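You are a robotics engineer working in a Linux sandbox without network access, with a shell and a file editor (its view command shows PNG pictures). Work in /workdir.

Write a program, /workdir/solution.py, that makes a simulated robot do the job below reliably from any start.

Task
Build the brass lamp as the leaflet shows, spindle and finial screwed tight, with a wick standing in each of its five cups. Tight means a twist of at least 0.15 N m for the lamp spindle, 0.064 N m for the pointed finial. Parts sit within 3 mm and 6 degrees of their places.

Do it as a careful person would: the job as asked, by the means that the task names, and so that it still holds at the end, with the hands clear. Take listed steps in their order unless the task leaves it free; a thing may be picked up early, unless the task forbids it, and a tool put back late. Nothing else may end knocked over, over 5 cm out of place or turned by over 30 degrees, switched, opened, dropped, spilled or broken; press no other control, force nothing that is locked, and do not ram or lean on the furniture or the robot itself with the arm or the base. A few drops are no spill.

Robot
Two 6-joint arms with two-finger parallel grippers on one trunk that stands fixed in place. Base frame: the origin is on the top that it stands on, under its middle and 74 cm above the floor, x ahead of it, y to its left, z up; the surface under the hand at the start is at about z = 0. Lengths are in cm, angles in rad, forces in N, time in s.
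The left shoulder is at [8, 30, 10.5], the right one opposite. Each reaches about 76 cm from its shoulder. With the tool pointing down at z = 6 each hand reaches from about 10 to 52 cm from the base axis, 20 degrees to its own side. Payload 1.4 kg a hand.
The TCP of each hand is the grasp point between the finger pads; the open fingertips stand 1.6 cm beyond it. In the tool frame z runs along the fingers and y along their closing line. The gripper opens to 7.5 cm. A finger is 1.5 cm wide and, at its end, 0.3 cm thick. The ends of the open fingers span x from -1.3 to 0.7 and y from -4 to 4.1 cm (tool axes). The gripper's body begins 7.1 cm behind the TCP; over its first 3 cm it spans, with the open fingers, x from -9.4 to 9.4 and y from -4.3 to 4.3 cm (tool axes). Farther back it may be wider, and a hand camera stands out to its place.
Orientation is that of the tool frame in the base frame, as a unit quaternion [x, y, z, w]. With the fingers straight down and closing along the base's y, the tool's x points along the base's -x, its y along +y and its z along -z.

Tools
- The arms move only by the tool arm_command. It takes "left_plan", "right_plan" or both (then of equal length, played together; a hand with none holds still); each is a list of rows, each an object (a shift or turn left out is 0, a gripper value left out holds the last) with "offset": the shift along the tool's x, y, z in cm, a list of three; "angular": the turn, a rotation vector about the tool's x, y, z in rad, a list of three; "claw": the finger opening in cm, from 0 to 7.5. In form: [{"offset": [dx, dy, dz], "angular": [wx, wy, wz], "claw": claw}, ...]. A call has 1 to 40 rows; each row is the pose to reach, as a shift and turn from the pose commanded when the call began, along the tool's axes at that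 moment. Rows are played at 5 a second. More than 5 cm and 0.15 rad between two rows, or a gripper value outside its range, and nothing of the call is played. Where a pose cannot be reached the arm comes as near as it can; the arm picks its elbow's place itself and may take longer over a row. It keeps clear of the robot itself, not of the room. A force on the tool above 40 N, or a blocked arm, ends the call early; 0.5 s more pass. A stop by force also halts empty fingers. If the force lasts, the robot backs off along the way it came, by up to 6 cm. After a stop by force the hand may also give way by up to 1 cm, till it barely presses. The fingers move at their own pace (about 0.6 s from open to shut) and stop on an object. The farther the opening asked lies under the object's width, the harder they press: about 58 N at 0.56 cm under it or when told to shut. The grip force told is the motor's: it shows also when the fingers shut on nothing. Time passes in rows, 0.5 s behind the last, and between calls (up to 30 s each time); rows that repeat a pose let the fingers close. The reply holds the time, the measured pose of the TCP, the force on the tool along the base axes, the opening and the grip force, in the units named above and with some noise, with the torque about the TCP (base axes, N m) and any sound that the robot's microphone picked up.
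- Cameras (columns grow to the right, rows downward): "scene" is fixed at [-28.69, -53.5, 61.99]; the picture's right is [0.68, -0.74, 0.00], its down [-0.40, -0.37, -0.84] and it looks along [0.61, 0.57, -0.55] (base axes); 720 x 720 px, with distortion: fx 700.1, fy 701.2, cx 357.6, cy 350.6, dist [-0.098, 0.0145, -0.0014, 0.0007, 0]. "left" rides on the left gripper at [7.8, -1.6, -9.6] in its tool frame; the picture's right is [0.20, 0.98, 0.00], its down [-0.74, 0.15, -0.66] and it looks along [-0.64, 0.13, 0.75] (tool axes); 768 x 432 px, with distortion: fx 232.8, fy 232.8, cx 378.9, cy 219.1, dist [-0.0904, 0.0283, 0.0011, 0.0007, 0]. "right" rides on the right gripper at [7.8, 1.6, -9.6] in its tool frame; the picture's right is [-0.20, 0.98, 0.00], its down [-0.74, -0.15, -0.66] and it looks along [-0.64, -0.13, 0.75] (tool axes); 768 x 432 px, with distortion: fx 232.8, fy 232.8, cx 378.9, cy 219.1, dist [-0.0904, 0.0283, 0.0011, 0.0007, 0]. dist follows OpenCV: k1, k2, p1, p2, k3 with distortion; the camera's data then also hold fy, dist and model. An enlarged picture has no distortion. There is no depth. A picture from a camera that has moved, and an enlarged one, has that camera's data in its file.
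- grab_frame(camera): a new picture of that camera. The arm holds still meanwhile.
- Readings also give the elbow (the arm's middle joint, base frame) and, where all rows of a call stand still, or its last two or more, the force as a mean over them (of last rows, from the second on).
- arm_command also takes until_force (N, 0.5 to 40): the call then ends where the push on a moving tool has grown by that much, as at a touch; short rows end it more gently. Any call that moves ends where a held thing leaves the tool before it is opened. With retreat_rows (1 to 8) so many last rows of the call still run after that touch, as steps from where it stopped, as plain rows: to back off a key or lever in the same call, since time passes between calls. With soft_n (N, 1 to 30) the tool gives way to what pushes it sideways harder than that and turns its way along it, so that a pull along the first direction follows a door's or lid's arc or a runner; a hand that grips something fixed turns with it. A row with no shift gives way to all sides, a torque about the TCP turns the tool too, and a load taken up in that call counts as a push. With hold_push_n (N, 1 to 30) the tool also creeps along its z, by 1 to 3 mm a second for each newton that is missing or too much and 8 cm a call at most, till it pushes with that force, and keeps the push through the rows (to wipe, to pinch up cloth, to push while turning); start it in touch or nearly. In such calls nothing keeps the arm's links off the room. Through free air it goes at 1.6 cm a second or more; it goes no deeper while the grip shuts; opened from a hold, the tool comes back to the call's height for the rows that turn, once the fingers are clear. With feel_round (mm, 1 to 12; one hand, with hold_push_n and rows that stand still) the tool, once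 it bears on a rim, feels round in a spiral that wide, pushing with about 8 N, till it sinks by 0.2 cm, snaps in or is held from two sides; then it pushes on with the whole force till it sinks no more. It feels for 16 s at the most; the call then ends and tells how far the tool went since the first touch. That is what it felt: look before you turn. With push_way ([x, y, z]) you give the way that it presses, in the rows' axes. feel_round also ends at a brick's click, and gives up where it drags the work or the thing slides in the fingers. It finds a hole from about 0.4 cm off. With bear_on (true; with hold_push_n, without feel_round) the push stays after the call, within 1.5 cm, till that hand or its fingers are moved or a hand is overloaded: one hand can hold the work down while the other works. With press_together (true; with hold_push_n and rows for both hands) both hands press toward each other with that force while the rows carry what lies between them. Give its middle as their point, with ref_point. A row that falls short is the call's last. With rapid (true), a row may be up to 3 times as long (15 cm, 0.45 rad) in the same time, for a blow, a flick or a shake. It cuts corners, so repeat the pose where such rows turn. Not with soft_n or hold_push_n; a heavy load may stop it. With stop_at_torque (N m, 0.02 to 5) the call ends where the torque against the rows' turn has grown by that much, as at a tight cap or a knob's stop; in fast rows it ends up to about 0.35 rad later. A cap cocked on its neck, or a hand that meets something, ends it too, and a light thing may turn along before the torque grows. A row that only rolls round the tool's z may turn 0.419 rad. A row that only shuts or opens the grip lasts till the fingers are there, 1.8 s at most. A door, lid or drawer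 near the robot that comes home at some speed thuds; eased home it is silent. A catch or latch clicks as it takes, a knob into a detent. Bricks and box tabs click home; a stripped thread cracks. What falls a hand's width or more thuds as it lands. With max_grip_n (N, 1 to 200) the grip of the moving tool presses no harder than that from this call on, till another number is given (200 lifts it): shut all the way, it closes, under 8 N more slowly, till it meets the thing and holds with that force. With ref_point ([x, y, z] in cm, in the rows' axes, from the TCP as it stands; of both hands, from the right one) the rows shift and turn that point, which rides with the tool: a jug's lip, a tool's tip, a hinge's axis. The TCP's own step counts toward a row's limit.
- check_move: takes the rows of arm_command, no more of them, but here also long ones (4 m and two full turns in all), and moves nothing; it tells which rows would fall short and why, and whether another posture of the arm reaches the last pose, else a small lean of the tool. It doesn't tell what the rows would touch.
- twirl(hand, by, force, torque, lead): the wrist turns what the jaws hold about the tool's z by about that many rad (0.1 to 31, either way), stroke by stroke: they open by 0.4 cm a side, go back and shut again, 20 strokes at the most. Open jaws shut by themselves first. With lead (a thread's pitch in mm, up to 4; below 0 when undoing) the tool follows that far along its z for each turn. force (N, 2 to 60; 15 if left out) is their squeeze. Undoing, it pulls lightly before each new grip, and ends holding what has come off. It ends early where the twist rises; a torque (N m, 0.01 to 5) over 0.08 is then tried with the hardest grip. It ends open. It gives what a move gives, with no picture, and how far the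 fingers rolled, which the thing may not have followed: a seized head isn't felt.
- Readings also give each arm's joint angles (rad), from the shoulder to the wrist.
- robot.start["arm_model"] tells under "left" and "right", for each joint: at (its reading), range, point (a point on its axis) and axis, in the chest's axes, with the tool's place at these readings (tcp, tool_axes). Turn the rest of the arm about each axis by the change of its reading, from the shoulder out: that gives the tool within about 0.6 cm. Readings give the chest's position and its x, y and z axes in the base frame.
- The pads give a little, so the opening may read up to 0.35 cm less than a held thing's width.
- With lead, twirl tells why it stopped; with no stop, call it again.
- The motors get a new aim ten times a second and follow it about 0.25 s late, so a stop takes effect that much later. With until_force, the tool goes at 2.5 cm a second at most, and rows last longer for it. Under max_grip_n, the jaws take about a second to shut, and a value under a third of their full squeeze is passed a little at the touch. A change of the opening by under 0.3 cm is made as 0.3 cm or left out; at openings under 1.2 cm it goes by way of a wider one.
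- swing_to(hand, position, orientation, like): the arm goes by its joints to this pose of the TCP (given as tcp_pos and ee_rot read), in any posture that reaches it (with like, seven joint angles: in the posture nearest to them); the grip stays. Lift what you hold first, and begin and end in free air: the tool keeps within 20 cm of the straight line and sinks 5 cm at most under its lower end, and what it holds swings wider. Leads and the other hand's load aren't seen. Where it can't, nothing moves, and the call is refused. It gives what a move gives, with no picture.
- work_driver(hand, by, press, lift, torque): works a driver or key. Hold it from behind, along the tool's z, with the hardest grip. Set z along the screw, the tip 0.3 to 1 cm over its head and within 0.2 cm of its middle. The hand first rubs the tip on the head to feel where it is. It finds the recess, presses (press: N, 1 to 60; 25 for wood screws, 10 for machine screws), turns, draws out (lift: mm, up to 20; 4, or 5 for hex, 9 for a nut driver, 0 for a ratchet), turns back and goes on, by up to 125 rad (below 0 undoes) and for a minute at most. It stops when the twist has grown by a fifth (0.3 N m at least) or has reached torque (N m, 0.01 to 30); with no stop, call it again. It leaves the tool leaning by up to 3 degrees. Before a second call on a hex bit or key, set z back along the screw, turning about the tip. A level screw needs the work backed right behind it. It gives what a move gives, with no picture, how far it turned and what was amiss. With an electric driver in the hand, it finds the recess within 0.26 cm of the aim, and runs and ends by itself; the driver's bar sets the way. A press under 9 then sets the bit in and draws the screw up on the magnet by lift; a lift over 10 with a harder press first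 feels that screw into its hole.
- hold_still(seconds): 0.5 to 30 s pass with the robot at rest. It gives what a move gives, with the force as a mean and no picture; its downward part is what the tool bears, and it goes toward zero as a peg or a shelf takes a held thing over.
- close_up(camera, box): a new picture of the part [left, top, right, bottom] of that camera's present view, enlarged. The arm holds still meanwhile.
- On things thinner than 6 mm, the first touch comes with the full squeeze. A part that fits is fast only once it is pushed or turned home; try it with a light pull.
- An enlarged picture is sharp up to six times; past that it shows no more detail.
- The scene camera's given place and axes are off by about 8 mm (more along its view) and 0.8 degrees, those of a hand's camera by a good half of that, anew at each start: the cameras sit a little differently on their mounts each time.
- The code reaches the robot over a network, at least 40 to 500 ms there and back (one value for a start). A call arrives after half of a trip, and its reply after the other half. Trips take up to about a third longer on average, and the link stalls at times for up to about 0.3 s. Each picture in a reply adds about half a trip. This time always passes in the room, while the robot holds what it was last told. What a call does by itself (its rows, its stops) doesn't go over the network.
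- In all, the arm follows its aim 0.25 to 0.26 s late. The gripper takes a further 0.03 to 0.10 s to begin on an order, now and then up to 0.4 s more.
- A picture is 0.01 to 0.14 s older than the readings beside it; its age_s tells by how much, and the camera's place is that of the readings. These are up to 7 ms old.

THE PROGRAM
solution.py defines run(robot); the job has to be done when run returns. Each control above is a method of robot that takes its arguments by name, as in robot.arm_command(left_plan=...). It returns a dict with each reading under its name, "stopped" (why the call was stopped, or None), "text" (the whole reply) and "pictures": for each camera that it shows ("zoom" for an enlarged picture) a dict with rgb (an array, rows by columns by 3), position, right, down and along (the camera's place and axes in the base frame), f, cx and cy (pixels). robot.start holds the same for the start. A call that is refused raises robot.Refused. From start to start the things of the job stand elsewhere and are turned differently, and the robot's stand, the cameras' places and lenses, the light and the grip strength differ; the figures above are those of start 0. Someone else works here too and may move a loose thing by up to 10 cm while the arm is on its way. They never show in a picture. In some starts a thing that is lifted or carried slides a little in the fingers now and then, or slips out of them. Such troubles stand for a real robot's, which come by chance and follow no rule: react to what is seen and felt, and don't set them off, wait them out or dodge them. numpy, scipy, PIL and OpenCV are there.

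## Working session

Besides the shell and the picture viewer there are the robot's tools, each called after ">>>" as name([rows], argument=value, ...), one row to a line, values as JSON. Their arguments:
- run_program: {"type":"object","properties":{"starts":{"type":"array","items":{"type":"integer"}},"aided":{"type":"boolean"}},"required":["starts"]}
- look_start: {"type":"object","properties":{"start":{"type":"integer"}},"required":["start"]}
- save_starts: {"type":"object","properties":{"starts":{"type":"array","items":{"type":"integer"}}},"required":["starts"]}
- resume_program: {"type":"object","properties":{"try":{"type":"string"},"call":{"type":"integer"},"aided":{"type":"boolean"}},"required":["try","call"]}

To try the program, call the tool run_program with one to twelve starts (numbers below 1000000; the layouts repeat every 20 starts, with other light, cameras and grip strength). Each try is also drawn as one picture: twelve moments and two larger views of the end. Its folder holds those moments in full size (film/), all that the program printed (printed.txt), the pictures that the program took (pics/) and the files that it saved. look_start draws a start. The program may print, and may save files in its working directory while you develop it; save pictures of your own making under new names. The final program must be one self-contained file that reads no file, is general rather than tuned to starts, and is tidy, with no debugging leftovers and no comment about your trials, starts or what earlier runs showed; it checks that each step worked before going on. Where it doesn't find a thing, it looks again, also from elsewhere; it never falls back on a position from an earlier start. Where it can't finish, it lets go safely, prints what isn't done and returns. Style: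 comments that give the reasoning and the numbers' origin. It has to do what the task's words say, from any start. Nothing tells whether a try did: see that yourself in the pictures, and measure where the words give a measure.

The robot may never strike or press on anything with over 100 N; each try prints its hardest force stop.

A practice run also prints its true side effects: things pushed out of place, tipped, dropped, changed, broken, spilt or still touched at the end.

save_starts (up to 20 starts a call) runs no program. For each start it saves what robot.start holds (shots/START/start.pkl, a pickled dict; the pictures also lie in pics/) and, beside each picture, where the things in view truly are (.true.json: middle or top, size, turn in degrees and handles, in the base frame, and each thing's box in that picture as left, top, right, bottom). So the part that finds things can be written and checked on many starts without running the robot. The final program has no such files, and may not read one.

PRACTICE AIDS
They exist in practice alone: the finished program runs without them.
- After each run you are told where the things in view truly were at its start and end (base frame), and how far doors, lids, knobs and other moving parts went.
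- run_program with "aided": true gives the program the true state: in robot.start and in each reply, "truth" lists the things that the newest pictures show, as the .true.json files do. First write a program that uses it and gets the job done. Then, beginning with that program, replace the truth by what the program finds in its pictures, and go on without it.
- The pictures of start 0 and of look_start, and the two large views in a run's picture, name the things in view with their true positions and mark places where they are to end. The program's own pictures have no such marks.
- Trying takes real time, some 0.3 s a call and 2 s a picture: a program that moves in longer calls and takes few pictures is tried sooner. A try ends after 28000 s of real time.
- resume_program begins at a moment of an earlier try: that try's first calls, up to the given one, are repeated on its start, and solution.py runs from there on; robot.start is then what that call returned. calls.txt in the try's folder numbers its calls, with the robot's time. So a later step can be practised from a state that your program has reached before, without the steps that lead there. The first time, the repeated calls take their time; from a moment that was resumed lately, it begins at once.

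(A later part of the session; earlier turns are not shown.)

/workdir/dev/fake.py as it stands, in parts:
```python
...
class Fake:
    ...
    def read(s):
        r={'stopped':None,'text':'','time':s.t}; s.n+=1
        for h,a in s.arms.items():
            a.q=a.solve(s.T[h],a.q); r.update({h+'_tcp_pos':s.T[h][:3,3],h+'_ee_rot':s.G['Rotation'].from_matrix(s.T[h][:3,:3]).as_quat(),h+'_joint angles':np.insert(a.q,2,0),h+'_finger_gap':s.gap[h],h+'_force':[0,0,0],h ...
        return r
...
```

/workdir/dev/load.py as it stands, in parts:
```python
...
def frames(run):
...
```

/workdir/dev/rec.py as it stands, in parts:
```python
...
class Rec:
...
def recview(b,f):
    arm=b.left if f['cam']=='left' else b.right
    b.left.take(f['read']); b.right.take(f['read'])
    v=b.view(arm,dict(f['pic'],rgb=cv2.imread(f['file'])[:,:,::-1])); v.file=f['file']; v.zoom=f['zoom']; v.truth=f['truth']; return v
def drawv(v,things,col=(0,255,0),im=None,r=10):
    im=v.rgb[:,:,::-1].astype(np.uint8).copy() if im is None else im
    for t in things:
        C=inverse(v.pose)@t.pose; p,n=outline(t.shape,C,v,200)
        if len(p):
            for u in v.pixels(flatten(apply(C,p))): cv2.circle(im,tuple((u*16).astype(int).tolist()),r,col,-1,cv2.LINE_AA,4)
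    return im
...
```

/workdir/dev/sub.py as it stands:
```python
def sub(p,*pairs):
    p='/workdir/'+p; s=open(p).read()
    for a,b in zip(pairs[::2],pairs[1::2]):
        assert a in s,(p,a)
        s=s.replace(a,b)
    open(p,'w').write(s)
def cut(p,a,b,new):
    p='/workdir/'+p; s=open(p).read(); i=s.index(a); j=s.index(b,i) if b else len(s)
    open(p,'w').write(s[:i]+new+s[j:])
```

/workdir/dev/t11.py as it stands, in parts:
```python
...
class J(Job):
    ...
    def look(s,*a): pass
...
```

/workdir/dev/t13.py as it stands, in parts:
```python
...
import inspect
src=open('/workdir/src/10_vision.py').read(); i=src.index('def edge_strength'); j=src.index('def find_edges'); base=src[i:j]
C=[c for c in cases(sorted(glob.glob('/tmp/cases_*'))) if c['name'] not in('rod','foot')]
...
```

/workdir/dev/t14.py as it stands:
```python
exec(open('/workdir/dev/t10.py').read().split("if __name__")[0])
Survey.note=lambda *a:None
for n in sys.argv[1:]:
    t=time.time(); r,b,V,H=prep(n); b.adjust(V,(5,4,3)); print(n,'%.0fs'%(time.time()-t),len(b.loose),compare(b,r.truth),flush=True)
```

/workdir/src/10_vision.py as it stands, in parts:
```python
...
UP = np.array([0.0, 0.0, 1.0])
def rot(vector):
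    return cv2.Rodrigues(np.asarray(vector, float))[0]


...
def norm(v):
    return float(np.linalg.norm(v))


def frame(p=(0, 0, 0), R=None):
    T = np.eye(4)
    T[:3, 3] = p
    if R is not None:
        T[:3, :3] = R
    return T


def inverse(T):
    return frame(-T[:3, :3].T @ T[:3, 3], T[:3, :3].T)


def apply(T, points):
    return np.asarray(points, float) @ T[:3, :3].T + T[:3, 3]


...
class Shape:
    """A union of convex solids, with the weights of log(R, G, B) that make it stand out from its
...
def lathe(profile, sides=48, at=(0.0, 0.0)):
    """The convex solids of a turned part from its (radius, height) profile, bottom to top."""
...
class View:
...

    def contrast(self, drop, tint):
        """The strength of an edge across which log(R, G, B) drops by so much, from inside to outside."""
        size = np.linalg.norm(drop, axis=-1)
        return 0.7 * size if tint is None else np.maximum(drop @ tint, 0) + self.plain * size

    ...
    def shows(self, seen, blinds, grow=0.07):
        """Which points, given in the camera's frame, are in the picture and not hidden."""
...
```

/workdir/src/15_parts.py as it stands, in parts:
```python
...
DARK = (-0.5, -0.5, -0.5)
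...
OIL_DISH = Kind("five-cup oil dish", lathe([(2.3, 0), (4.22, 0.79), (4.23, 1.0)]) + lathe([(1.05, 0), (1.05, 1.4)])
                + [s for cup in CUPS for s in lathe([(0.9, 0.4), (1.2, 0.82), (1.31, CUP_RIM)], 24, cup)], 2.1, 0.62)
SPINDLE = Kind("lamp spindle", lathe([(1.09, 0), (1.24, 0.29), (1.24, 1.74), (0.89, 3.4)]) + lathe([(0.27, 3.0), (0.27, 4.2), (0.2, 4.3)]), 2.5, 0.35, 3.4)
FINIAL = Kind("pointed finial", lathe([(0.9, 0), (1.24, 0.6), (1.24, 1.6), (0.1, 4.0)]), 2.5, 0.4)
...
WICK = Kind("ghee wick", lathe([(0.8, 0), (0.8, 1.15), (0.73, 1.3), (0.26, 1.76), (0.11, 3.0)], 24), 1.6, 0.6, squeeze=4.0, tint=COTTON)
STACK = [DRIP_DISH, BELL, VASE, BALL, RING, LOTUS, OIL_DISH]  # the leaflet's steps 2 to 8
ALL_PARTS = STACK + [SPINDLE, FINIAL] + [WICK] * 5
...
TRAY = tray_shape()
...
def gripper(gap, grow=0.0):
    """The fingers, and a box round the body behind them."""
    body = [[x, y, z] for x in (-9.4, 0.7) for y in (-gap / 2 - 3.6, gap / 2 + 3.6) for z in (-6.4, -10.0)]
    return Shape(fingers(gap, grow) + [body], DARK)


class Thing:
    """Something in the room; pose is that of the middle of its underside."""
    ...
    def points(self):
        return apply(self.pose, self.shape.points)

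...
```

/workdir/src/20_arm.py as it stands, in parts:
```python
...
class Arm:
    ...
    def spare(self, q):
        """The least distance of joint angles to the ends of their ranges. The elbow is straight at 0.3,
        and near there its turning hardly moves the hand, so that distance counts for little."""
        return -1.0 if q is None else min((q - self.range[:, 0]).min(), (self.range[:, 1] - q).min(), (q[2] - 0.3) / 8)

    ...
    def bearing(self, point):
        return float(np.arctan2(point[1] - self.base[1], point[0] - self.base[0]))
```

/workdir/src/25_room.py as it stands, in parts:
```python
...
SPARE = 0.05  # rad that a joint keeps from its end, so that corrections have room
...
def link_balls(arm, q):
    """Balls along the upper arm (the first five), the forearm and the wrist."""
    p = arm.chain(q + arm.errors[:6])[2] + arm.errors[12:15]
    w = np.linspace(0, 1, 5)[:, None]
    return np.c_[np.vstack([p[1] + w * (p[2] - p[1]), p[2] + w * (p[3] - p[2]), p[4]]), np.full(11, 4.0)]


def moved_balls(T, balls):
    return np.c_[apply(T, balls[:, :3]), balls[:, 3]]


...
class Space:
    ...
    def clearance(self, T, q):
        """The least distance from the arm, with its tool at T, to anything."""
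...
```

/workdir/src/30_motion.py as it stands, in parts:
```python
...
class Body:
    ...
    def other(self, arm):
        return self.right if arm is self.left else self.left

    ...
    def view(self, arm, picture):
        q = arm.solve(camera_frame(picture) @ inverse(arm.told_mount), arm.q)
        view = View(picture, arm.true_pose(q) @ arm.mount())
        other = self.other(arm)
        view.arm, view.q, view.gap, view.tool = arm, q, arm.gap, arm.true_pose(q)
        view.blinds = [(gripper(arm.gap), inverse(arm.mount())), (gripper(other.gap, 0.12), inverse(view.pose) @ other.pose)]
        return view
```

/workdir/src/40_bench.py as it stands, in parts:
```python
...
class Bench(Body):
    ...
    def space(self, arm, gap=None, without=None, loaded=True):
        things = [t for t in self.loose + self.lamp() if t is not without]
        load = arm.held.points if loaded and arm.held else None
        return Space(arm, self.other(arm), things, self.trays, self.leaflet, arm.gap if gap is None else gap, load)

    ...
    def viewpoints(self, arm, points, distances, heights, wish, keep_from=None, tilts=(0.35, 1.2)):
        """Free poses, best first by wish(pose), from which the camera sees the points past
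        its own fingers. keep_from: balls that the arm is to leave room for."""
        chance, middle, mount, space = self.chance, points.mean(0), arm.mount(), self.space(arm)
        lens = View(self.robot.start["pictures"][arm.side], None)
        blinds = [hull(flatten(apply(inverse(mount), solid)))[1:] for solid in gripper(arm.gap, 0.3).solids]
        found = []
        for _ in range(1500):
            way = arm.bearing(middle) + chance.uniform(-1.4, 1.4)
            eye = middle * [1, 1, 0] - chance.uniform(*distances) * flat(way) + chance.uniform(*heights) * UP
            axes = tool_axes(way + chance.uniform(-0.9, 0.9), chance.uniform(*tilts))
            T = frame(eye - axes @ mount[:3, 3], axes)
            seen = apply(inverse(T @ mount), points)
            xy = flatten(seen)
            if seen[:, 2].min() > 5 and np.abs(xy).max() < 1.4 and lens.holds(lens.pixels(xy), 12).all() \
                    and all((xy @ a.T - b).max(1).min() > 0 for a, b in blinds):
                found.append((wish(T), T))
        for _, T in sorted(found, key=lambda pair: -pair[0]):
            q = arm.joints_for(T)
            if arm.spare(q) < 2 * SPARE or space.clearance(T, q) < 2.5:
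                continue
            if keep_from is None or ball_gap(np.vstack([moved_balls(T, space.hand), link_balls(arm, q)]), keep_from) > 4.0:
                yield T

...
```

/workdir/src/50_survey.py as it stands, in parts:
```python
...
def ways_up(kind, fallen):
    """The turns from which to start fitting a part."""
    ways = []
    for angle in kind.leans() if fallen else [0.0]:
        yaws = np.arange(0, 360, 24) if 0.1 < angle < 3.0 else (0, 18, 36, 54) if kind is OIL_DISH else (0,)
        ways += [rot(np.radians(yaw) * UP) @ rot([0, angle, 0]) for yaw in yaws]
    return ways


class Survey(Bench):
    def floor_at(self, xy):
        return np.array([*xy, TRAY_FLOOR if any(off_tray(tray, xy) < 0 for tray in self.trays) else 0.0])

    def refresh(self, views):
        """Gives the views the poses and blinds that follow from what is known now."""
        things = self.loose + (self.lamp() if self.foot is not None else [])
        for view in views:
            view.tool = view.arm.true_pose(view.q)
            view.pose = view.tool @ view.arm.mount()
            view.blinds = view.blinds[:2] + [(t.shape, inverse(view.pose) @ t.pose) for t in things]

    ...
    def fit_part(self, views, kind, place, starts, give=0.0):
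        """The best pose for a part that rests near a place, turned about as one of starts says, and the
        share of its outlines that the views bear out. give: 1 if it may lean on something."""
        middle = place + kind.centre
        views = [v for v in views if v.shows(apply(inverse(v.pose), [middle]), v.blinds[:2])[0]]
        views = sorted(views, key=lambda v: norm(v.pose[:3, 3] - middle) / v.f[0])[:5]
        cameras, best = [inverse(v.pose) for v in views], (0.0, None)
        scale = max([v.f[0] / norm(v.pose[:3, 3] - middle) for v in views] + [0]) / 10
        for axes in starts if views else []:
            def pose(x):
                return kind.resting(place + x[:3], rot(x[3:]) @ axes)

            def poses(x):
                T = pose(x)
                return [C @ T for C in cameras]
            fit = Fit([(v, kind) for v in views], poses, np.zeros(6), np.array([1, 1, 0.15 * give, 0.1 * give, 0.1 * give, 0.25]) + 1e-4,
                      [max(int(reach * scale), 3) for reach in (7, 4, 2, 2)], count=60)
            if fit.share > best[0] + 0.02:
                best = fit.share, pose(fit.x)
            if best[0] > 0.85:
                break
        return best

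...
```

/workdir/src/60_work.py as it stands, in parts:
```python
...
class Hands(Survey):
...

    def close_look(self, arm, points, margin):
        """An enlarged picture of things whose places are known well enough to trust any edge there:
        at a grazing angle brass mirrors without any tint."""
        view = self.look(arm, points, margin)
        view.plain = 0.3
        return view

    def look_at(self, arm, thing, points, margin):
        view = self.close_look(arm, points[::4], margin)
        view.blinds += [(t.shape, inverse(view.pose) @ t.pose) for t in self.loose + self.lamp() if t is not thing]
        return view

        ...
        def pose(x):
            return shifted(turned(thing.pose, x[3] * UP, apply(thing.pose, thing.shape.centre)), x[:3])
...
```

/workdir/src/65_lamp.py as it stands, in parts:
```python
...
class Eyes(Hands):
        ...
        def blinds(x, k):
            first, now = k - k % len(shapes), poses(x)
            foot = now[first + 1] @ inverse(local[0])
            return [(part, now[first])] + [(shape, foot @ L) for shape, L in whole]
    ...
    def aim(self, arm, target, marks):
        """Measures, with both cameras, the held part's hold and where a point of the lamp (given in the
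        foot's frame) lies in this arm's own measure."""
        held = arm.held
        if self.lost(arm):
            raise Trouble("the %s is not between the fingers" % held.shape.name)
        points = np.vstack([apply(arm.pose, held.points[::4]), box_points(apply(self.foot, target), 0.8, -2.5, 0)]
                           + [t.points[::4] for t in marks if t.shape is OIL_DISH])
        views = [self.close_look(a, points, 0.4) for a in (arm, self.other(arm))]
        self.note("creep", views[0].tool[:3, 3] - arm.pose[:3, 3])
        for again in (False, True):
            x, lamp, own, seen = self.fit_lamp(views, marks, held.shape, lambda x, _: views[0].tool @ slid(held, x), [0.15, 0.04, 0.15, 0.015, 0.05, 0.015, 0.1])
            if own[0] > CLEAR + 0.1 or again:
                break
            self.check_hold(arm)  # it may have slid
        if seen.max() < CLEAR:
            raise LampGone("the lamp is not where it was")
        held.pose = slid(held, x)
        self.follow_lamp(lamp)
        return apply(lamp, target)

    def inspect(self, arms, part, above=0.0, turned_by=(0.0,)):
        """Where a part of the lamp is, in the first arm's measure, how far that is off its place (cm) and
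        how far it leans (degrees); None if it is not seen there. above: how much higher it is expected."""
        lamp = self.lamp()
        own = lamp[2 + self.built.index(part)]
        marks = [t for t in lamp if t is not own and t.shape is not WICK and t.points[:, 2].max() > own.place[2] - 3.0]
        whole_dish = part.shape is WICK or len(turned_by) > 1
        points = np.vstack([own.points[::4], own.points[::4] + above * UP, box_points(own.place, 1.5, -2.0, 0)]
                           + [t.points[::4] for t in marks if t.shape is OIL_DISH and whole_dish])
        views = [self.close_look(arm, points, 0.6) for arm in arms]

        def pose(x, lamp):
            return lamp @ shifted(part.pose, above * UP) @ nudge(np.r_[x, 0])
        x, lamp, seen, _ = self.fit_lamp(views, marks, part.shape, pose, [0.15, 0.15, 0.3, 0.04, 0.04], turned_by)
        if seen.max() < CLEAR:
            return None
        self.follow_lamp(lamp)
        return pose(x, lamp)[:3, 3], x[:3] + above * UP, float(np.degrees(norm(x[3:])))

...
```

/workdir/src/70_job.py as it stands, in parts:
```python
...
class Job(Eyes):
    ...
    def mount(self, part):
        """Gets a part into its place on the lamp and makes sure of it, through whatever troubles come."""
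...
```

View /workdir/runs/014_start6/pics/100_right.png

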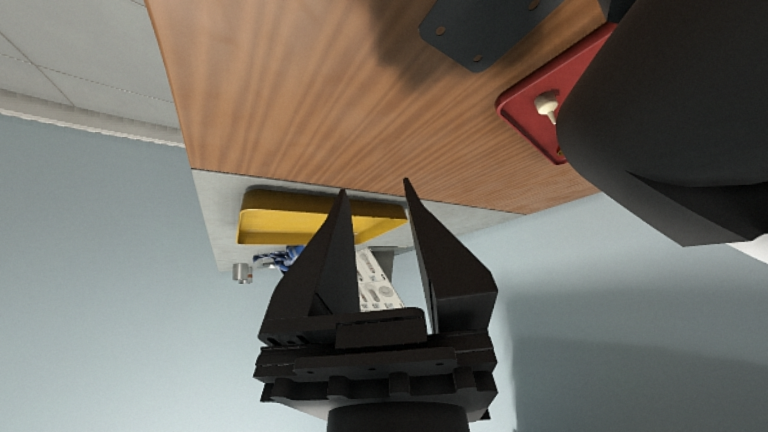

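```bash
cd /workdir; export OMP_NUM_THREADS=1; python3 - <<'E'
exec(open('dev/sub.py').read())
sub('src/25_room.py','def moved_balls(T, balls):','''def arm_solids(arm):
    """Rough solids round an arm's base, upper arm and forearm."""
    p, cube = link_balls(arm, arm.q)[[0, 4, 9], :3], 3.0 * np.array(list(itertools.product((-1, 1), repeat=3)))
    return lathe([(4.5, 0), (4.5, 13)], 12, arm.base) + [np.vstack([a + cube, b + cube]) for a, b in zip(p, p[1:])]


def moved_balls(T, balls):''')
sub('src/30_motion.py','''        view.blinds = [(gripper(arm.gap), inverse(arm.mount())), (gripper(other.gap, 0.12), inverse(view.pose) @ other.pose)]
''','''        rest = Shape([apply(other.pose, s) for s in gripper(other.gap, 0.12).solids] + arm_solids(arm) + arm_solids(other), DARK)
        view.blinds = [(gripper(arm.gap), inverse(arm.mount())), (rest, inverse(view.pose))]
''')
sub('src/40_bench.py','''            if arm.spare(q) < 2 * SPARE or space.clearance(T, q) < 2.5:
                continue
''','''            # Nothing is known of the table far out to the arm's side.
            if arm.spare(q) < 2 * SPARE or space.clearance(T, q) < 2.5 or arm.sign * arm.bearing(T[:3, 3]) > 1.1:
                continue
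''')
E
cat > /tmp/t14e.py <<'E'
exec(open('/workdir/dev/t10.py').read().split("if __name__")[0])
Survey.note=lambda *a:None
KINDS={k.name:k for k in ALL_PARTS}
for n in sys.argv[1:]:
    r=Rec(f'014_start{n}'); b=Survey(r); S,k=pickle.load(open(f'/tmp/sv{n}.pkl','rb'))
    b.left.errors,b.right.errors,b.foot,b.leaflet=S['eL'],S['eR'],S['foot'],S['leaflet']; b.trays=[Thing(TRAY,p) for p in S['trays']]
    V=[recview(b,f) for f in r.frames[:k]]; b.refresh(V)
    L=[(KINDS[a],p) for a,p in S['loose']]
    if n=='1': L.append((OIL_DISH,frame([33.3,-29.6,.4])))
    if n=='6': L.append((WICK,frame([17.2,-33.2,.4])))
    for plain in (0,.15,.3):
        for v in V: v.plain=plain
        tr={};fa=[]
        for kind in STACK+[SPINDLE,FINIAL,WICK]:
            for own,P in L:
                if (kind is WICK)!=(own is WICK) or abs(kind.radius-own.radius)>1.7: continue
                s=b.fit_part(V,kind,b.floor_at(P[:2,3]+[.2,-.15]),ways_up(kind,False))[0]
                if kind is own: tr[kind.name[:4]]=min(tr.get(kind.name[:4],1),s)
                else: fa.append((round(s,2),kind.name[:4],own.name[:4]))
            fa.append((round(b.fit_part(V,kind,b.floor_at(apply(b.trays[1].pose,[8,11,0])[:2]),ways_up(kind,False))[0],2),kind.name[:4],'none'))
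        print(n,plain,' '.join('%s %.2f'%kv for kv in tr.items()),'| false',sorted(fa)[::-1][:3],flush=True)
E
(python3 /tmp/t14e.py 1 13 15 > /tmp/o1.txt 2>&1 &); python3 /tmp/t14e.py 6 18 4; sleep 5; cat /tmp/o1.txt
```

```text
6 0 drip 0.94 bell 0.88 vase 0.92 flut 0.66 wide 0.85 lotu 0.89 five 0.85 lamp 0.99 poin 0.98 ghee 0.68 | false [(0.69, 'flut', 'vase'), (0.51, 'poin', 'flut'), (0.49, 'lamp', 'flut')]
6 0.15 drip 0.95 bell 0.91 vase 0.92 flut 0.70 wide 0.88 lotu 0.91 five 0.85 lamp 0.99 poin 0.99 ghee 0.72 | false [(0.74, 'flut', 'vase'), (0.53, 'poin', 'flut'), (0.5, 'lamp', 'vase')]
6 0.3 drip 0.95 bell 0.96 vase 0.92 flut 0.69 wide 0.87 lotu 0.90 five 0.84 lamp 0.99 poin 0.99 ghee 0.75 | false [(0.74, 'flut', 'vase'), (0.54, 'poin', 'flut'), (0.51, 'poin', 'lamp')]
18 0 drip 0.98 bell 0.95 vase 0.89 flut 0.85 wide 0.83 lotu 0.77 five 0.79 lamp 0.93 poin 0.94 ghee 0.66 | false [(0.63, 'flut', 'vase'), (0.59, 'poin', 'lamp'), (0.5, 'lamp', 'vase')]
18 0.15 drip 0.98 bell 0.95 vase 0.90 flut 0.87 wide 0.86 lotu 0.80 five 0.79 lamp 0.95 poin 0.96 ghee 0.72 | false [(0.68, 'flut', 'vase'), (0.6, 'poin', 'lamp'), (0.52, 'poin', 'flut')]
18 0.3 drip 0.98 bell 0.95 vase 0.92 flut 0.86 wide 0.87 lotu 0.79 five 0.78 lamp 0.95 poin 0.96 ghee 0.76 | false [(0.7, 'flut', 'vase'), (0.62, 'poin', 'lamp'), (0.54, 'poin', 'flut')]
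4 0 drip 0.81 bell 0.94 vase 0.78 flut 0.87 wide 0.86 lotu 0.57 five 0.74 lamp 0.98 poin 0.78 ghee 0.55 | false [(0.61, 'poin', 'lamp'), (0.49, 'poin', 'flut'), (0.48, 'flut', 'vase')]
4 0.15 drip 0.83 bell 0.93 vase 0.79 flut 0.90 wide 0.87 lotu 0.65 five 0.73 lamp 0.98 poin 0.80 ghee 0.61 | false [(0.62, 'poin', 'lamp'), (0.54, 'poin', 'flut'), (0.5, 'flut', 'vase')]
4 0.3 drip 0.84 bell 0.94 vase 0.81 flut 0.91 wide 0.87 lotu 0.67 five 0.73 lamp 0.99 poin 0.82 ghee 0.74 | false [(0.63, 'poin', 'lamp'), (0.54, 'poin', 'flut'), (0.54, 'flut', 'vase')]
1 0 drip 0.94 bell 0.89 vase 0.82 flut 0.84 wide 0.98 lotu 0.62 five 0.47 lamp 0.92 poin 0.95 ghee 0.71 | false [(0.6, 'flut', 'vase'), (0.57, 'poin', 'flut'), (0.46, 'lamp', 'flut')]
1 0.15 drip 0.94 bell 0.95 vase 0.85 flut 0.87 wide 0.98 lotu 0.63 five 0.41 lamp 0.97 poin 0.98 ghee 0.76 | false [(0.61, 'flut', 'vase'), (0.59, 'poin', 'flut'), (0.5, 'lamp', 'flut')]
1 0.3 drip 0.94 bell 0.96 vase 0.86 flut 0.87 wide 0.99 lotu 0.67 five 0.41 lamp 0.97 poin 0.97 ghee 0.76 | false [(0.61, 'poin', 'flut'), (0.59, 'flut', 'vase'), (0.52, 'flut', 'bell')]
13 0 drip 0.96 bell 0.78 vase 0.85 flut 0.74 wide 0.80 lotu 0.74 five 0.88 lamp 0.86 poin 0.83 ghee 0.66 | false [(0.57, 'flut', 'vase'), (0.52, 'poin', 'lamp'), (0.43, 'poin', 'flut')]
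13 0.15 drip 0.98 bell 0.86 vase 0.88 flut 0.76 wide 0.85 lotu 0.77 five 0.88 lamp 0.87 poin 0.88 ghee 0.70 | false [(0.6, 'flut', 'vase'), (0.52, 'lamp', 'vase'), (0.5, 'poin', 'lamp')]
13 0.3 drip 0.98 bell 0.87 vase 0.89 flut 0.76 wide 0.84 lotu 0.80 five 0.88 lamp 0.88 poin 0.88 ghee 0.74 | false [(0.6, 'flut', 'vase'), (0.54, 'lamp', 'vase'), (0.5, 'poin', 'lamp')]
15 0 drip 0.87 bell 0.91 vase 0.75 flut 0.77 wide 0.86 lotu 0.67 five 0.63 lamp 0.95 poin 0.90 ghee 0.53 | false [(0.6, 'flut', 'vase'), (0.56, 'poin', 'lamp'), (0.52, 'poin', 'flut')]
15 0.15 drip 0.87 bell 0.95 vase 0.80 flut 0.77 wide 0.88 lotu 0.68 five 0.62 lamp 0.96 poin 0.94 ghee 0.65 | false [(0.63, 'flut', 'vase'), (0.56, 'poin', 'lamp'), (0.52, 'lamp', 'vase')]
15 0.3 drip 0.85 bell 0.94 vase 0.86 flut 0.78 wide 0.90 lotu 0.69 five 0.59 lamp 0.95 poin 0.94 ghee 0.73 | false [(0.62, 'flut', 'vase'), (0.55, 'poin', 'flut'), (0.55, 'lamp', 'vase')]
```

```bash
cd /workdir; export OMP_NUM_THREADS=1; cat > /tmp/t14f.py <<'E'
exec(open('/workdir/dev/t10.py').read().split("if __name__")[0])
Survey.note=lambda *a:None
n='1'
r=Rec(f'014_start{n}'); b=Survey(r); S,k=pickle.load(open(f'/tmp/sv{n}.pkl','rb'))
b.left.errors,b.right.errors,b.foot,b.leaflet=S['eL'],S['eR'],S['foot'],S['leaflet']; b.trays=[Thing(TRAY,p) for p in S['trays']]
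V=[recview(b,f) for f in r.frames[:k]]; b.refresh(V)
for v in V: v.plain=.3
best=(0,None)
for a in range(0,72,6):
    s,P=b.fit_part(V,OIL_DISH,b.floor_at([33.4,-29.6]),[rot(np.radians(a)*UP)]); print(a,round(s,2),P[:2,3],np.degrees(np.arctan2(P[1,0],P[0,0])).round(1))
    if s>best[0]: best=s,P
P=best[1]; kind=OIL_DISH
middle=P[:3,3]+kind.centre
views = [v for v in V if v.shows(apply(inverse(v.pose), [middle]), v.blinds[:2])[0]]
views = sorted(views, key=lambda v: norm(v.pose[:3, 3] - middle) / v.f[0])[:6]
ims=[drawv(v,[Thing(kind,P)])[::-1,::-1] for v in views]
cv2.imwrite('/tmp/m.png',cv2.resize(np.vstack([np.hstack(ims[:2]),np.hstack(ims[2:4]),np.hstack(ims[4:])]),None,fx=.75,fy=.75))
E
python3 /tmp/t14f.py
```

```text
0 0.52 [ 33.029 -29.792] 2.2
6 0.81 [ 32.802 -29.844] 5.3
12 0.76 [ 32.856 -29.855] 6.0
18 0.39 [ 33.218 -29.763] 14.4
24 0.31 [ 33.234 -29.73 ] 24.0
30 0.25 [ 33.302 -29.637] 30.2
36 0.31 [ 33.115 -29.746] 35.4
42 0.28 [ 33.155 -29.712] 44.2
48 0.26 [ 33.09  -29.674] 46.9
54 0.2 [ 33.38  -29.561] 54.1
60 0.29 [ 33.367 -29.847] 60.0
66 0.35 [ 33.336 -29.673] 68.0Traceback (most recent call last):
  File "/tmp/t14f.py", line 17, in <module>
    cv2.imwrite('/tmp/m.png',cv2.resize(np.vstack([np.hstack(ims[:2]),np.hstack(ims[2:4]),np.hstack(ims[4:])]),None,fx=.75,fy=.75))
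                                                                                          ~~~~~~~~~^^^^^^^^^
    return _nx.concatenate(arrs, 1, dtype=dtype, casting=casting)
           ~~~~~~~~~~~~~~~^^^^^^^^^^^^^^^^^^^^^^^^^^^^^^^^^^^^^^^
ValueError: all the input array dimensions except for the concatenation axis must match exactly, but along dimension 0, the array at index 0 has size 432 and the array at index 1 has size 435
```

View /tmp/m.png

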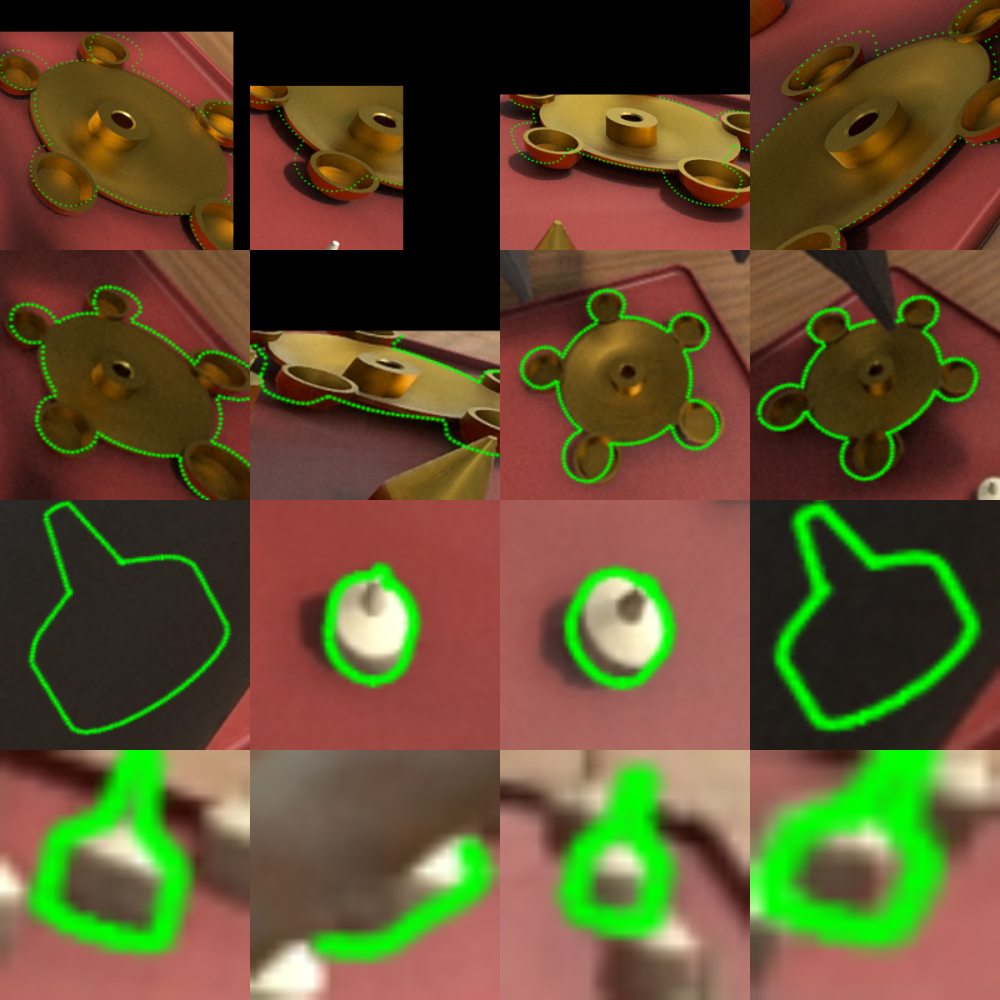

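```bash
cd /workdir; export OMP_NUM_THREADS=1; python3 - <<'E'
exec(open('dev/sub.py').read())
sub('src/50_survey.py','(0, 18, 36, 54) if kind is OIL_DISH','np.arange(0, 72, 9) if kind is OIL_DISH',
 'for reach in (7, 4, 2, 2)]','for reach in (8, 6, 4, 3, 2, 2)]',
 'views = sorted(views, key=lambda v: norm(v.pose[:3, 3] - middle) / v.f[0])[:5]','views = [v.trusting() for v in sorted(views, key=lambda v: norm(v.pose[:3, 3] - middle) / v.f[0])[:5]]')
sub('src/10_vision.py','''    def contrast(self, drop, tint):''','''    def trusting(self):
        """The view for things whose places are known well enough to trust any edge there: at a grazing
        angle brass mirrors without any tint."""
        view = copy.copy(self)
        view.plain = 0.3
        return view

    def contrast(self, drop, tint):''')
cut('src/60_work.py','    def close_look','    def look_at','')
sub('src/60_work.py','view = self.close_look(arm, points[::4], margin)','view = self.look(arm, points[::4], margin).trusting()')
sub('src/65_lamp.py','self.close_look(a, points, 0.4)','self.look(a, points, 0.4).trusting()','self.close_look(arm, points, 0.6)','self.look(arm, points, 0.6).trusting()')
E
grep -n close_look src/*; (python3 dev/t14.py 1 13 > /tmp/o1.txt 2>&1 &); python3 dev/t14.py 6 15; sleep 5; cat /tmp/o1.txt; python3 dev/t11.py 3 | cut -c1-400; dev/mk.sh; rm -rf /tmp/src_017; cp -r src /tmp/src_017
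```

```text
6 37s 13 n 14 rms 0.07 max 0.11 ghee wick shift [-0.  -0.1]
15 39s 14 n 15 rms 0.09 max 0.15 ghee wick shift [ 0.  -0.1]
1 40s 14 n 15 rms 0.04 max 0.08 vase piece shift [-1.4 -0.3]
13 38s 14 n 15 rms 0.07 max 0.16 drip dish shift [-0.3  0.2]
3 25s sim 631 W drip 8/46 (4.4) bell -17/46 (1.8) vase -19/34 (2.1) flut 41/34 (0.2) W wide 16/34 (0.2) lotu -11/34 (0.2) W five 0/34 (0.2) W lamp -11/46 sweep t46 126 W poin 28/46 sweep t50 120 W ghee -68/34 >l-38 W ghee 4/38 >r37 ghee -9/34 >r42 ghee -24/34 >r55 ghee -39/34 >r46
```

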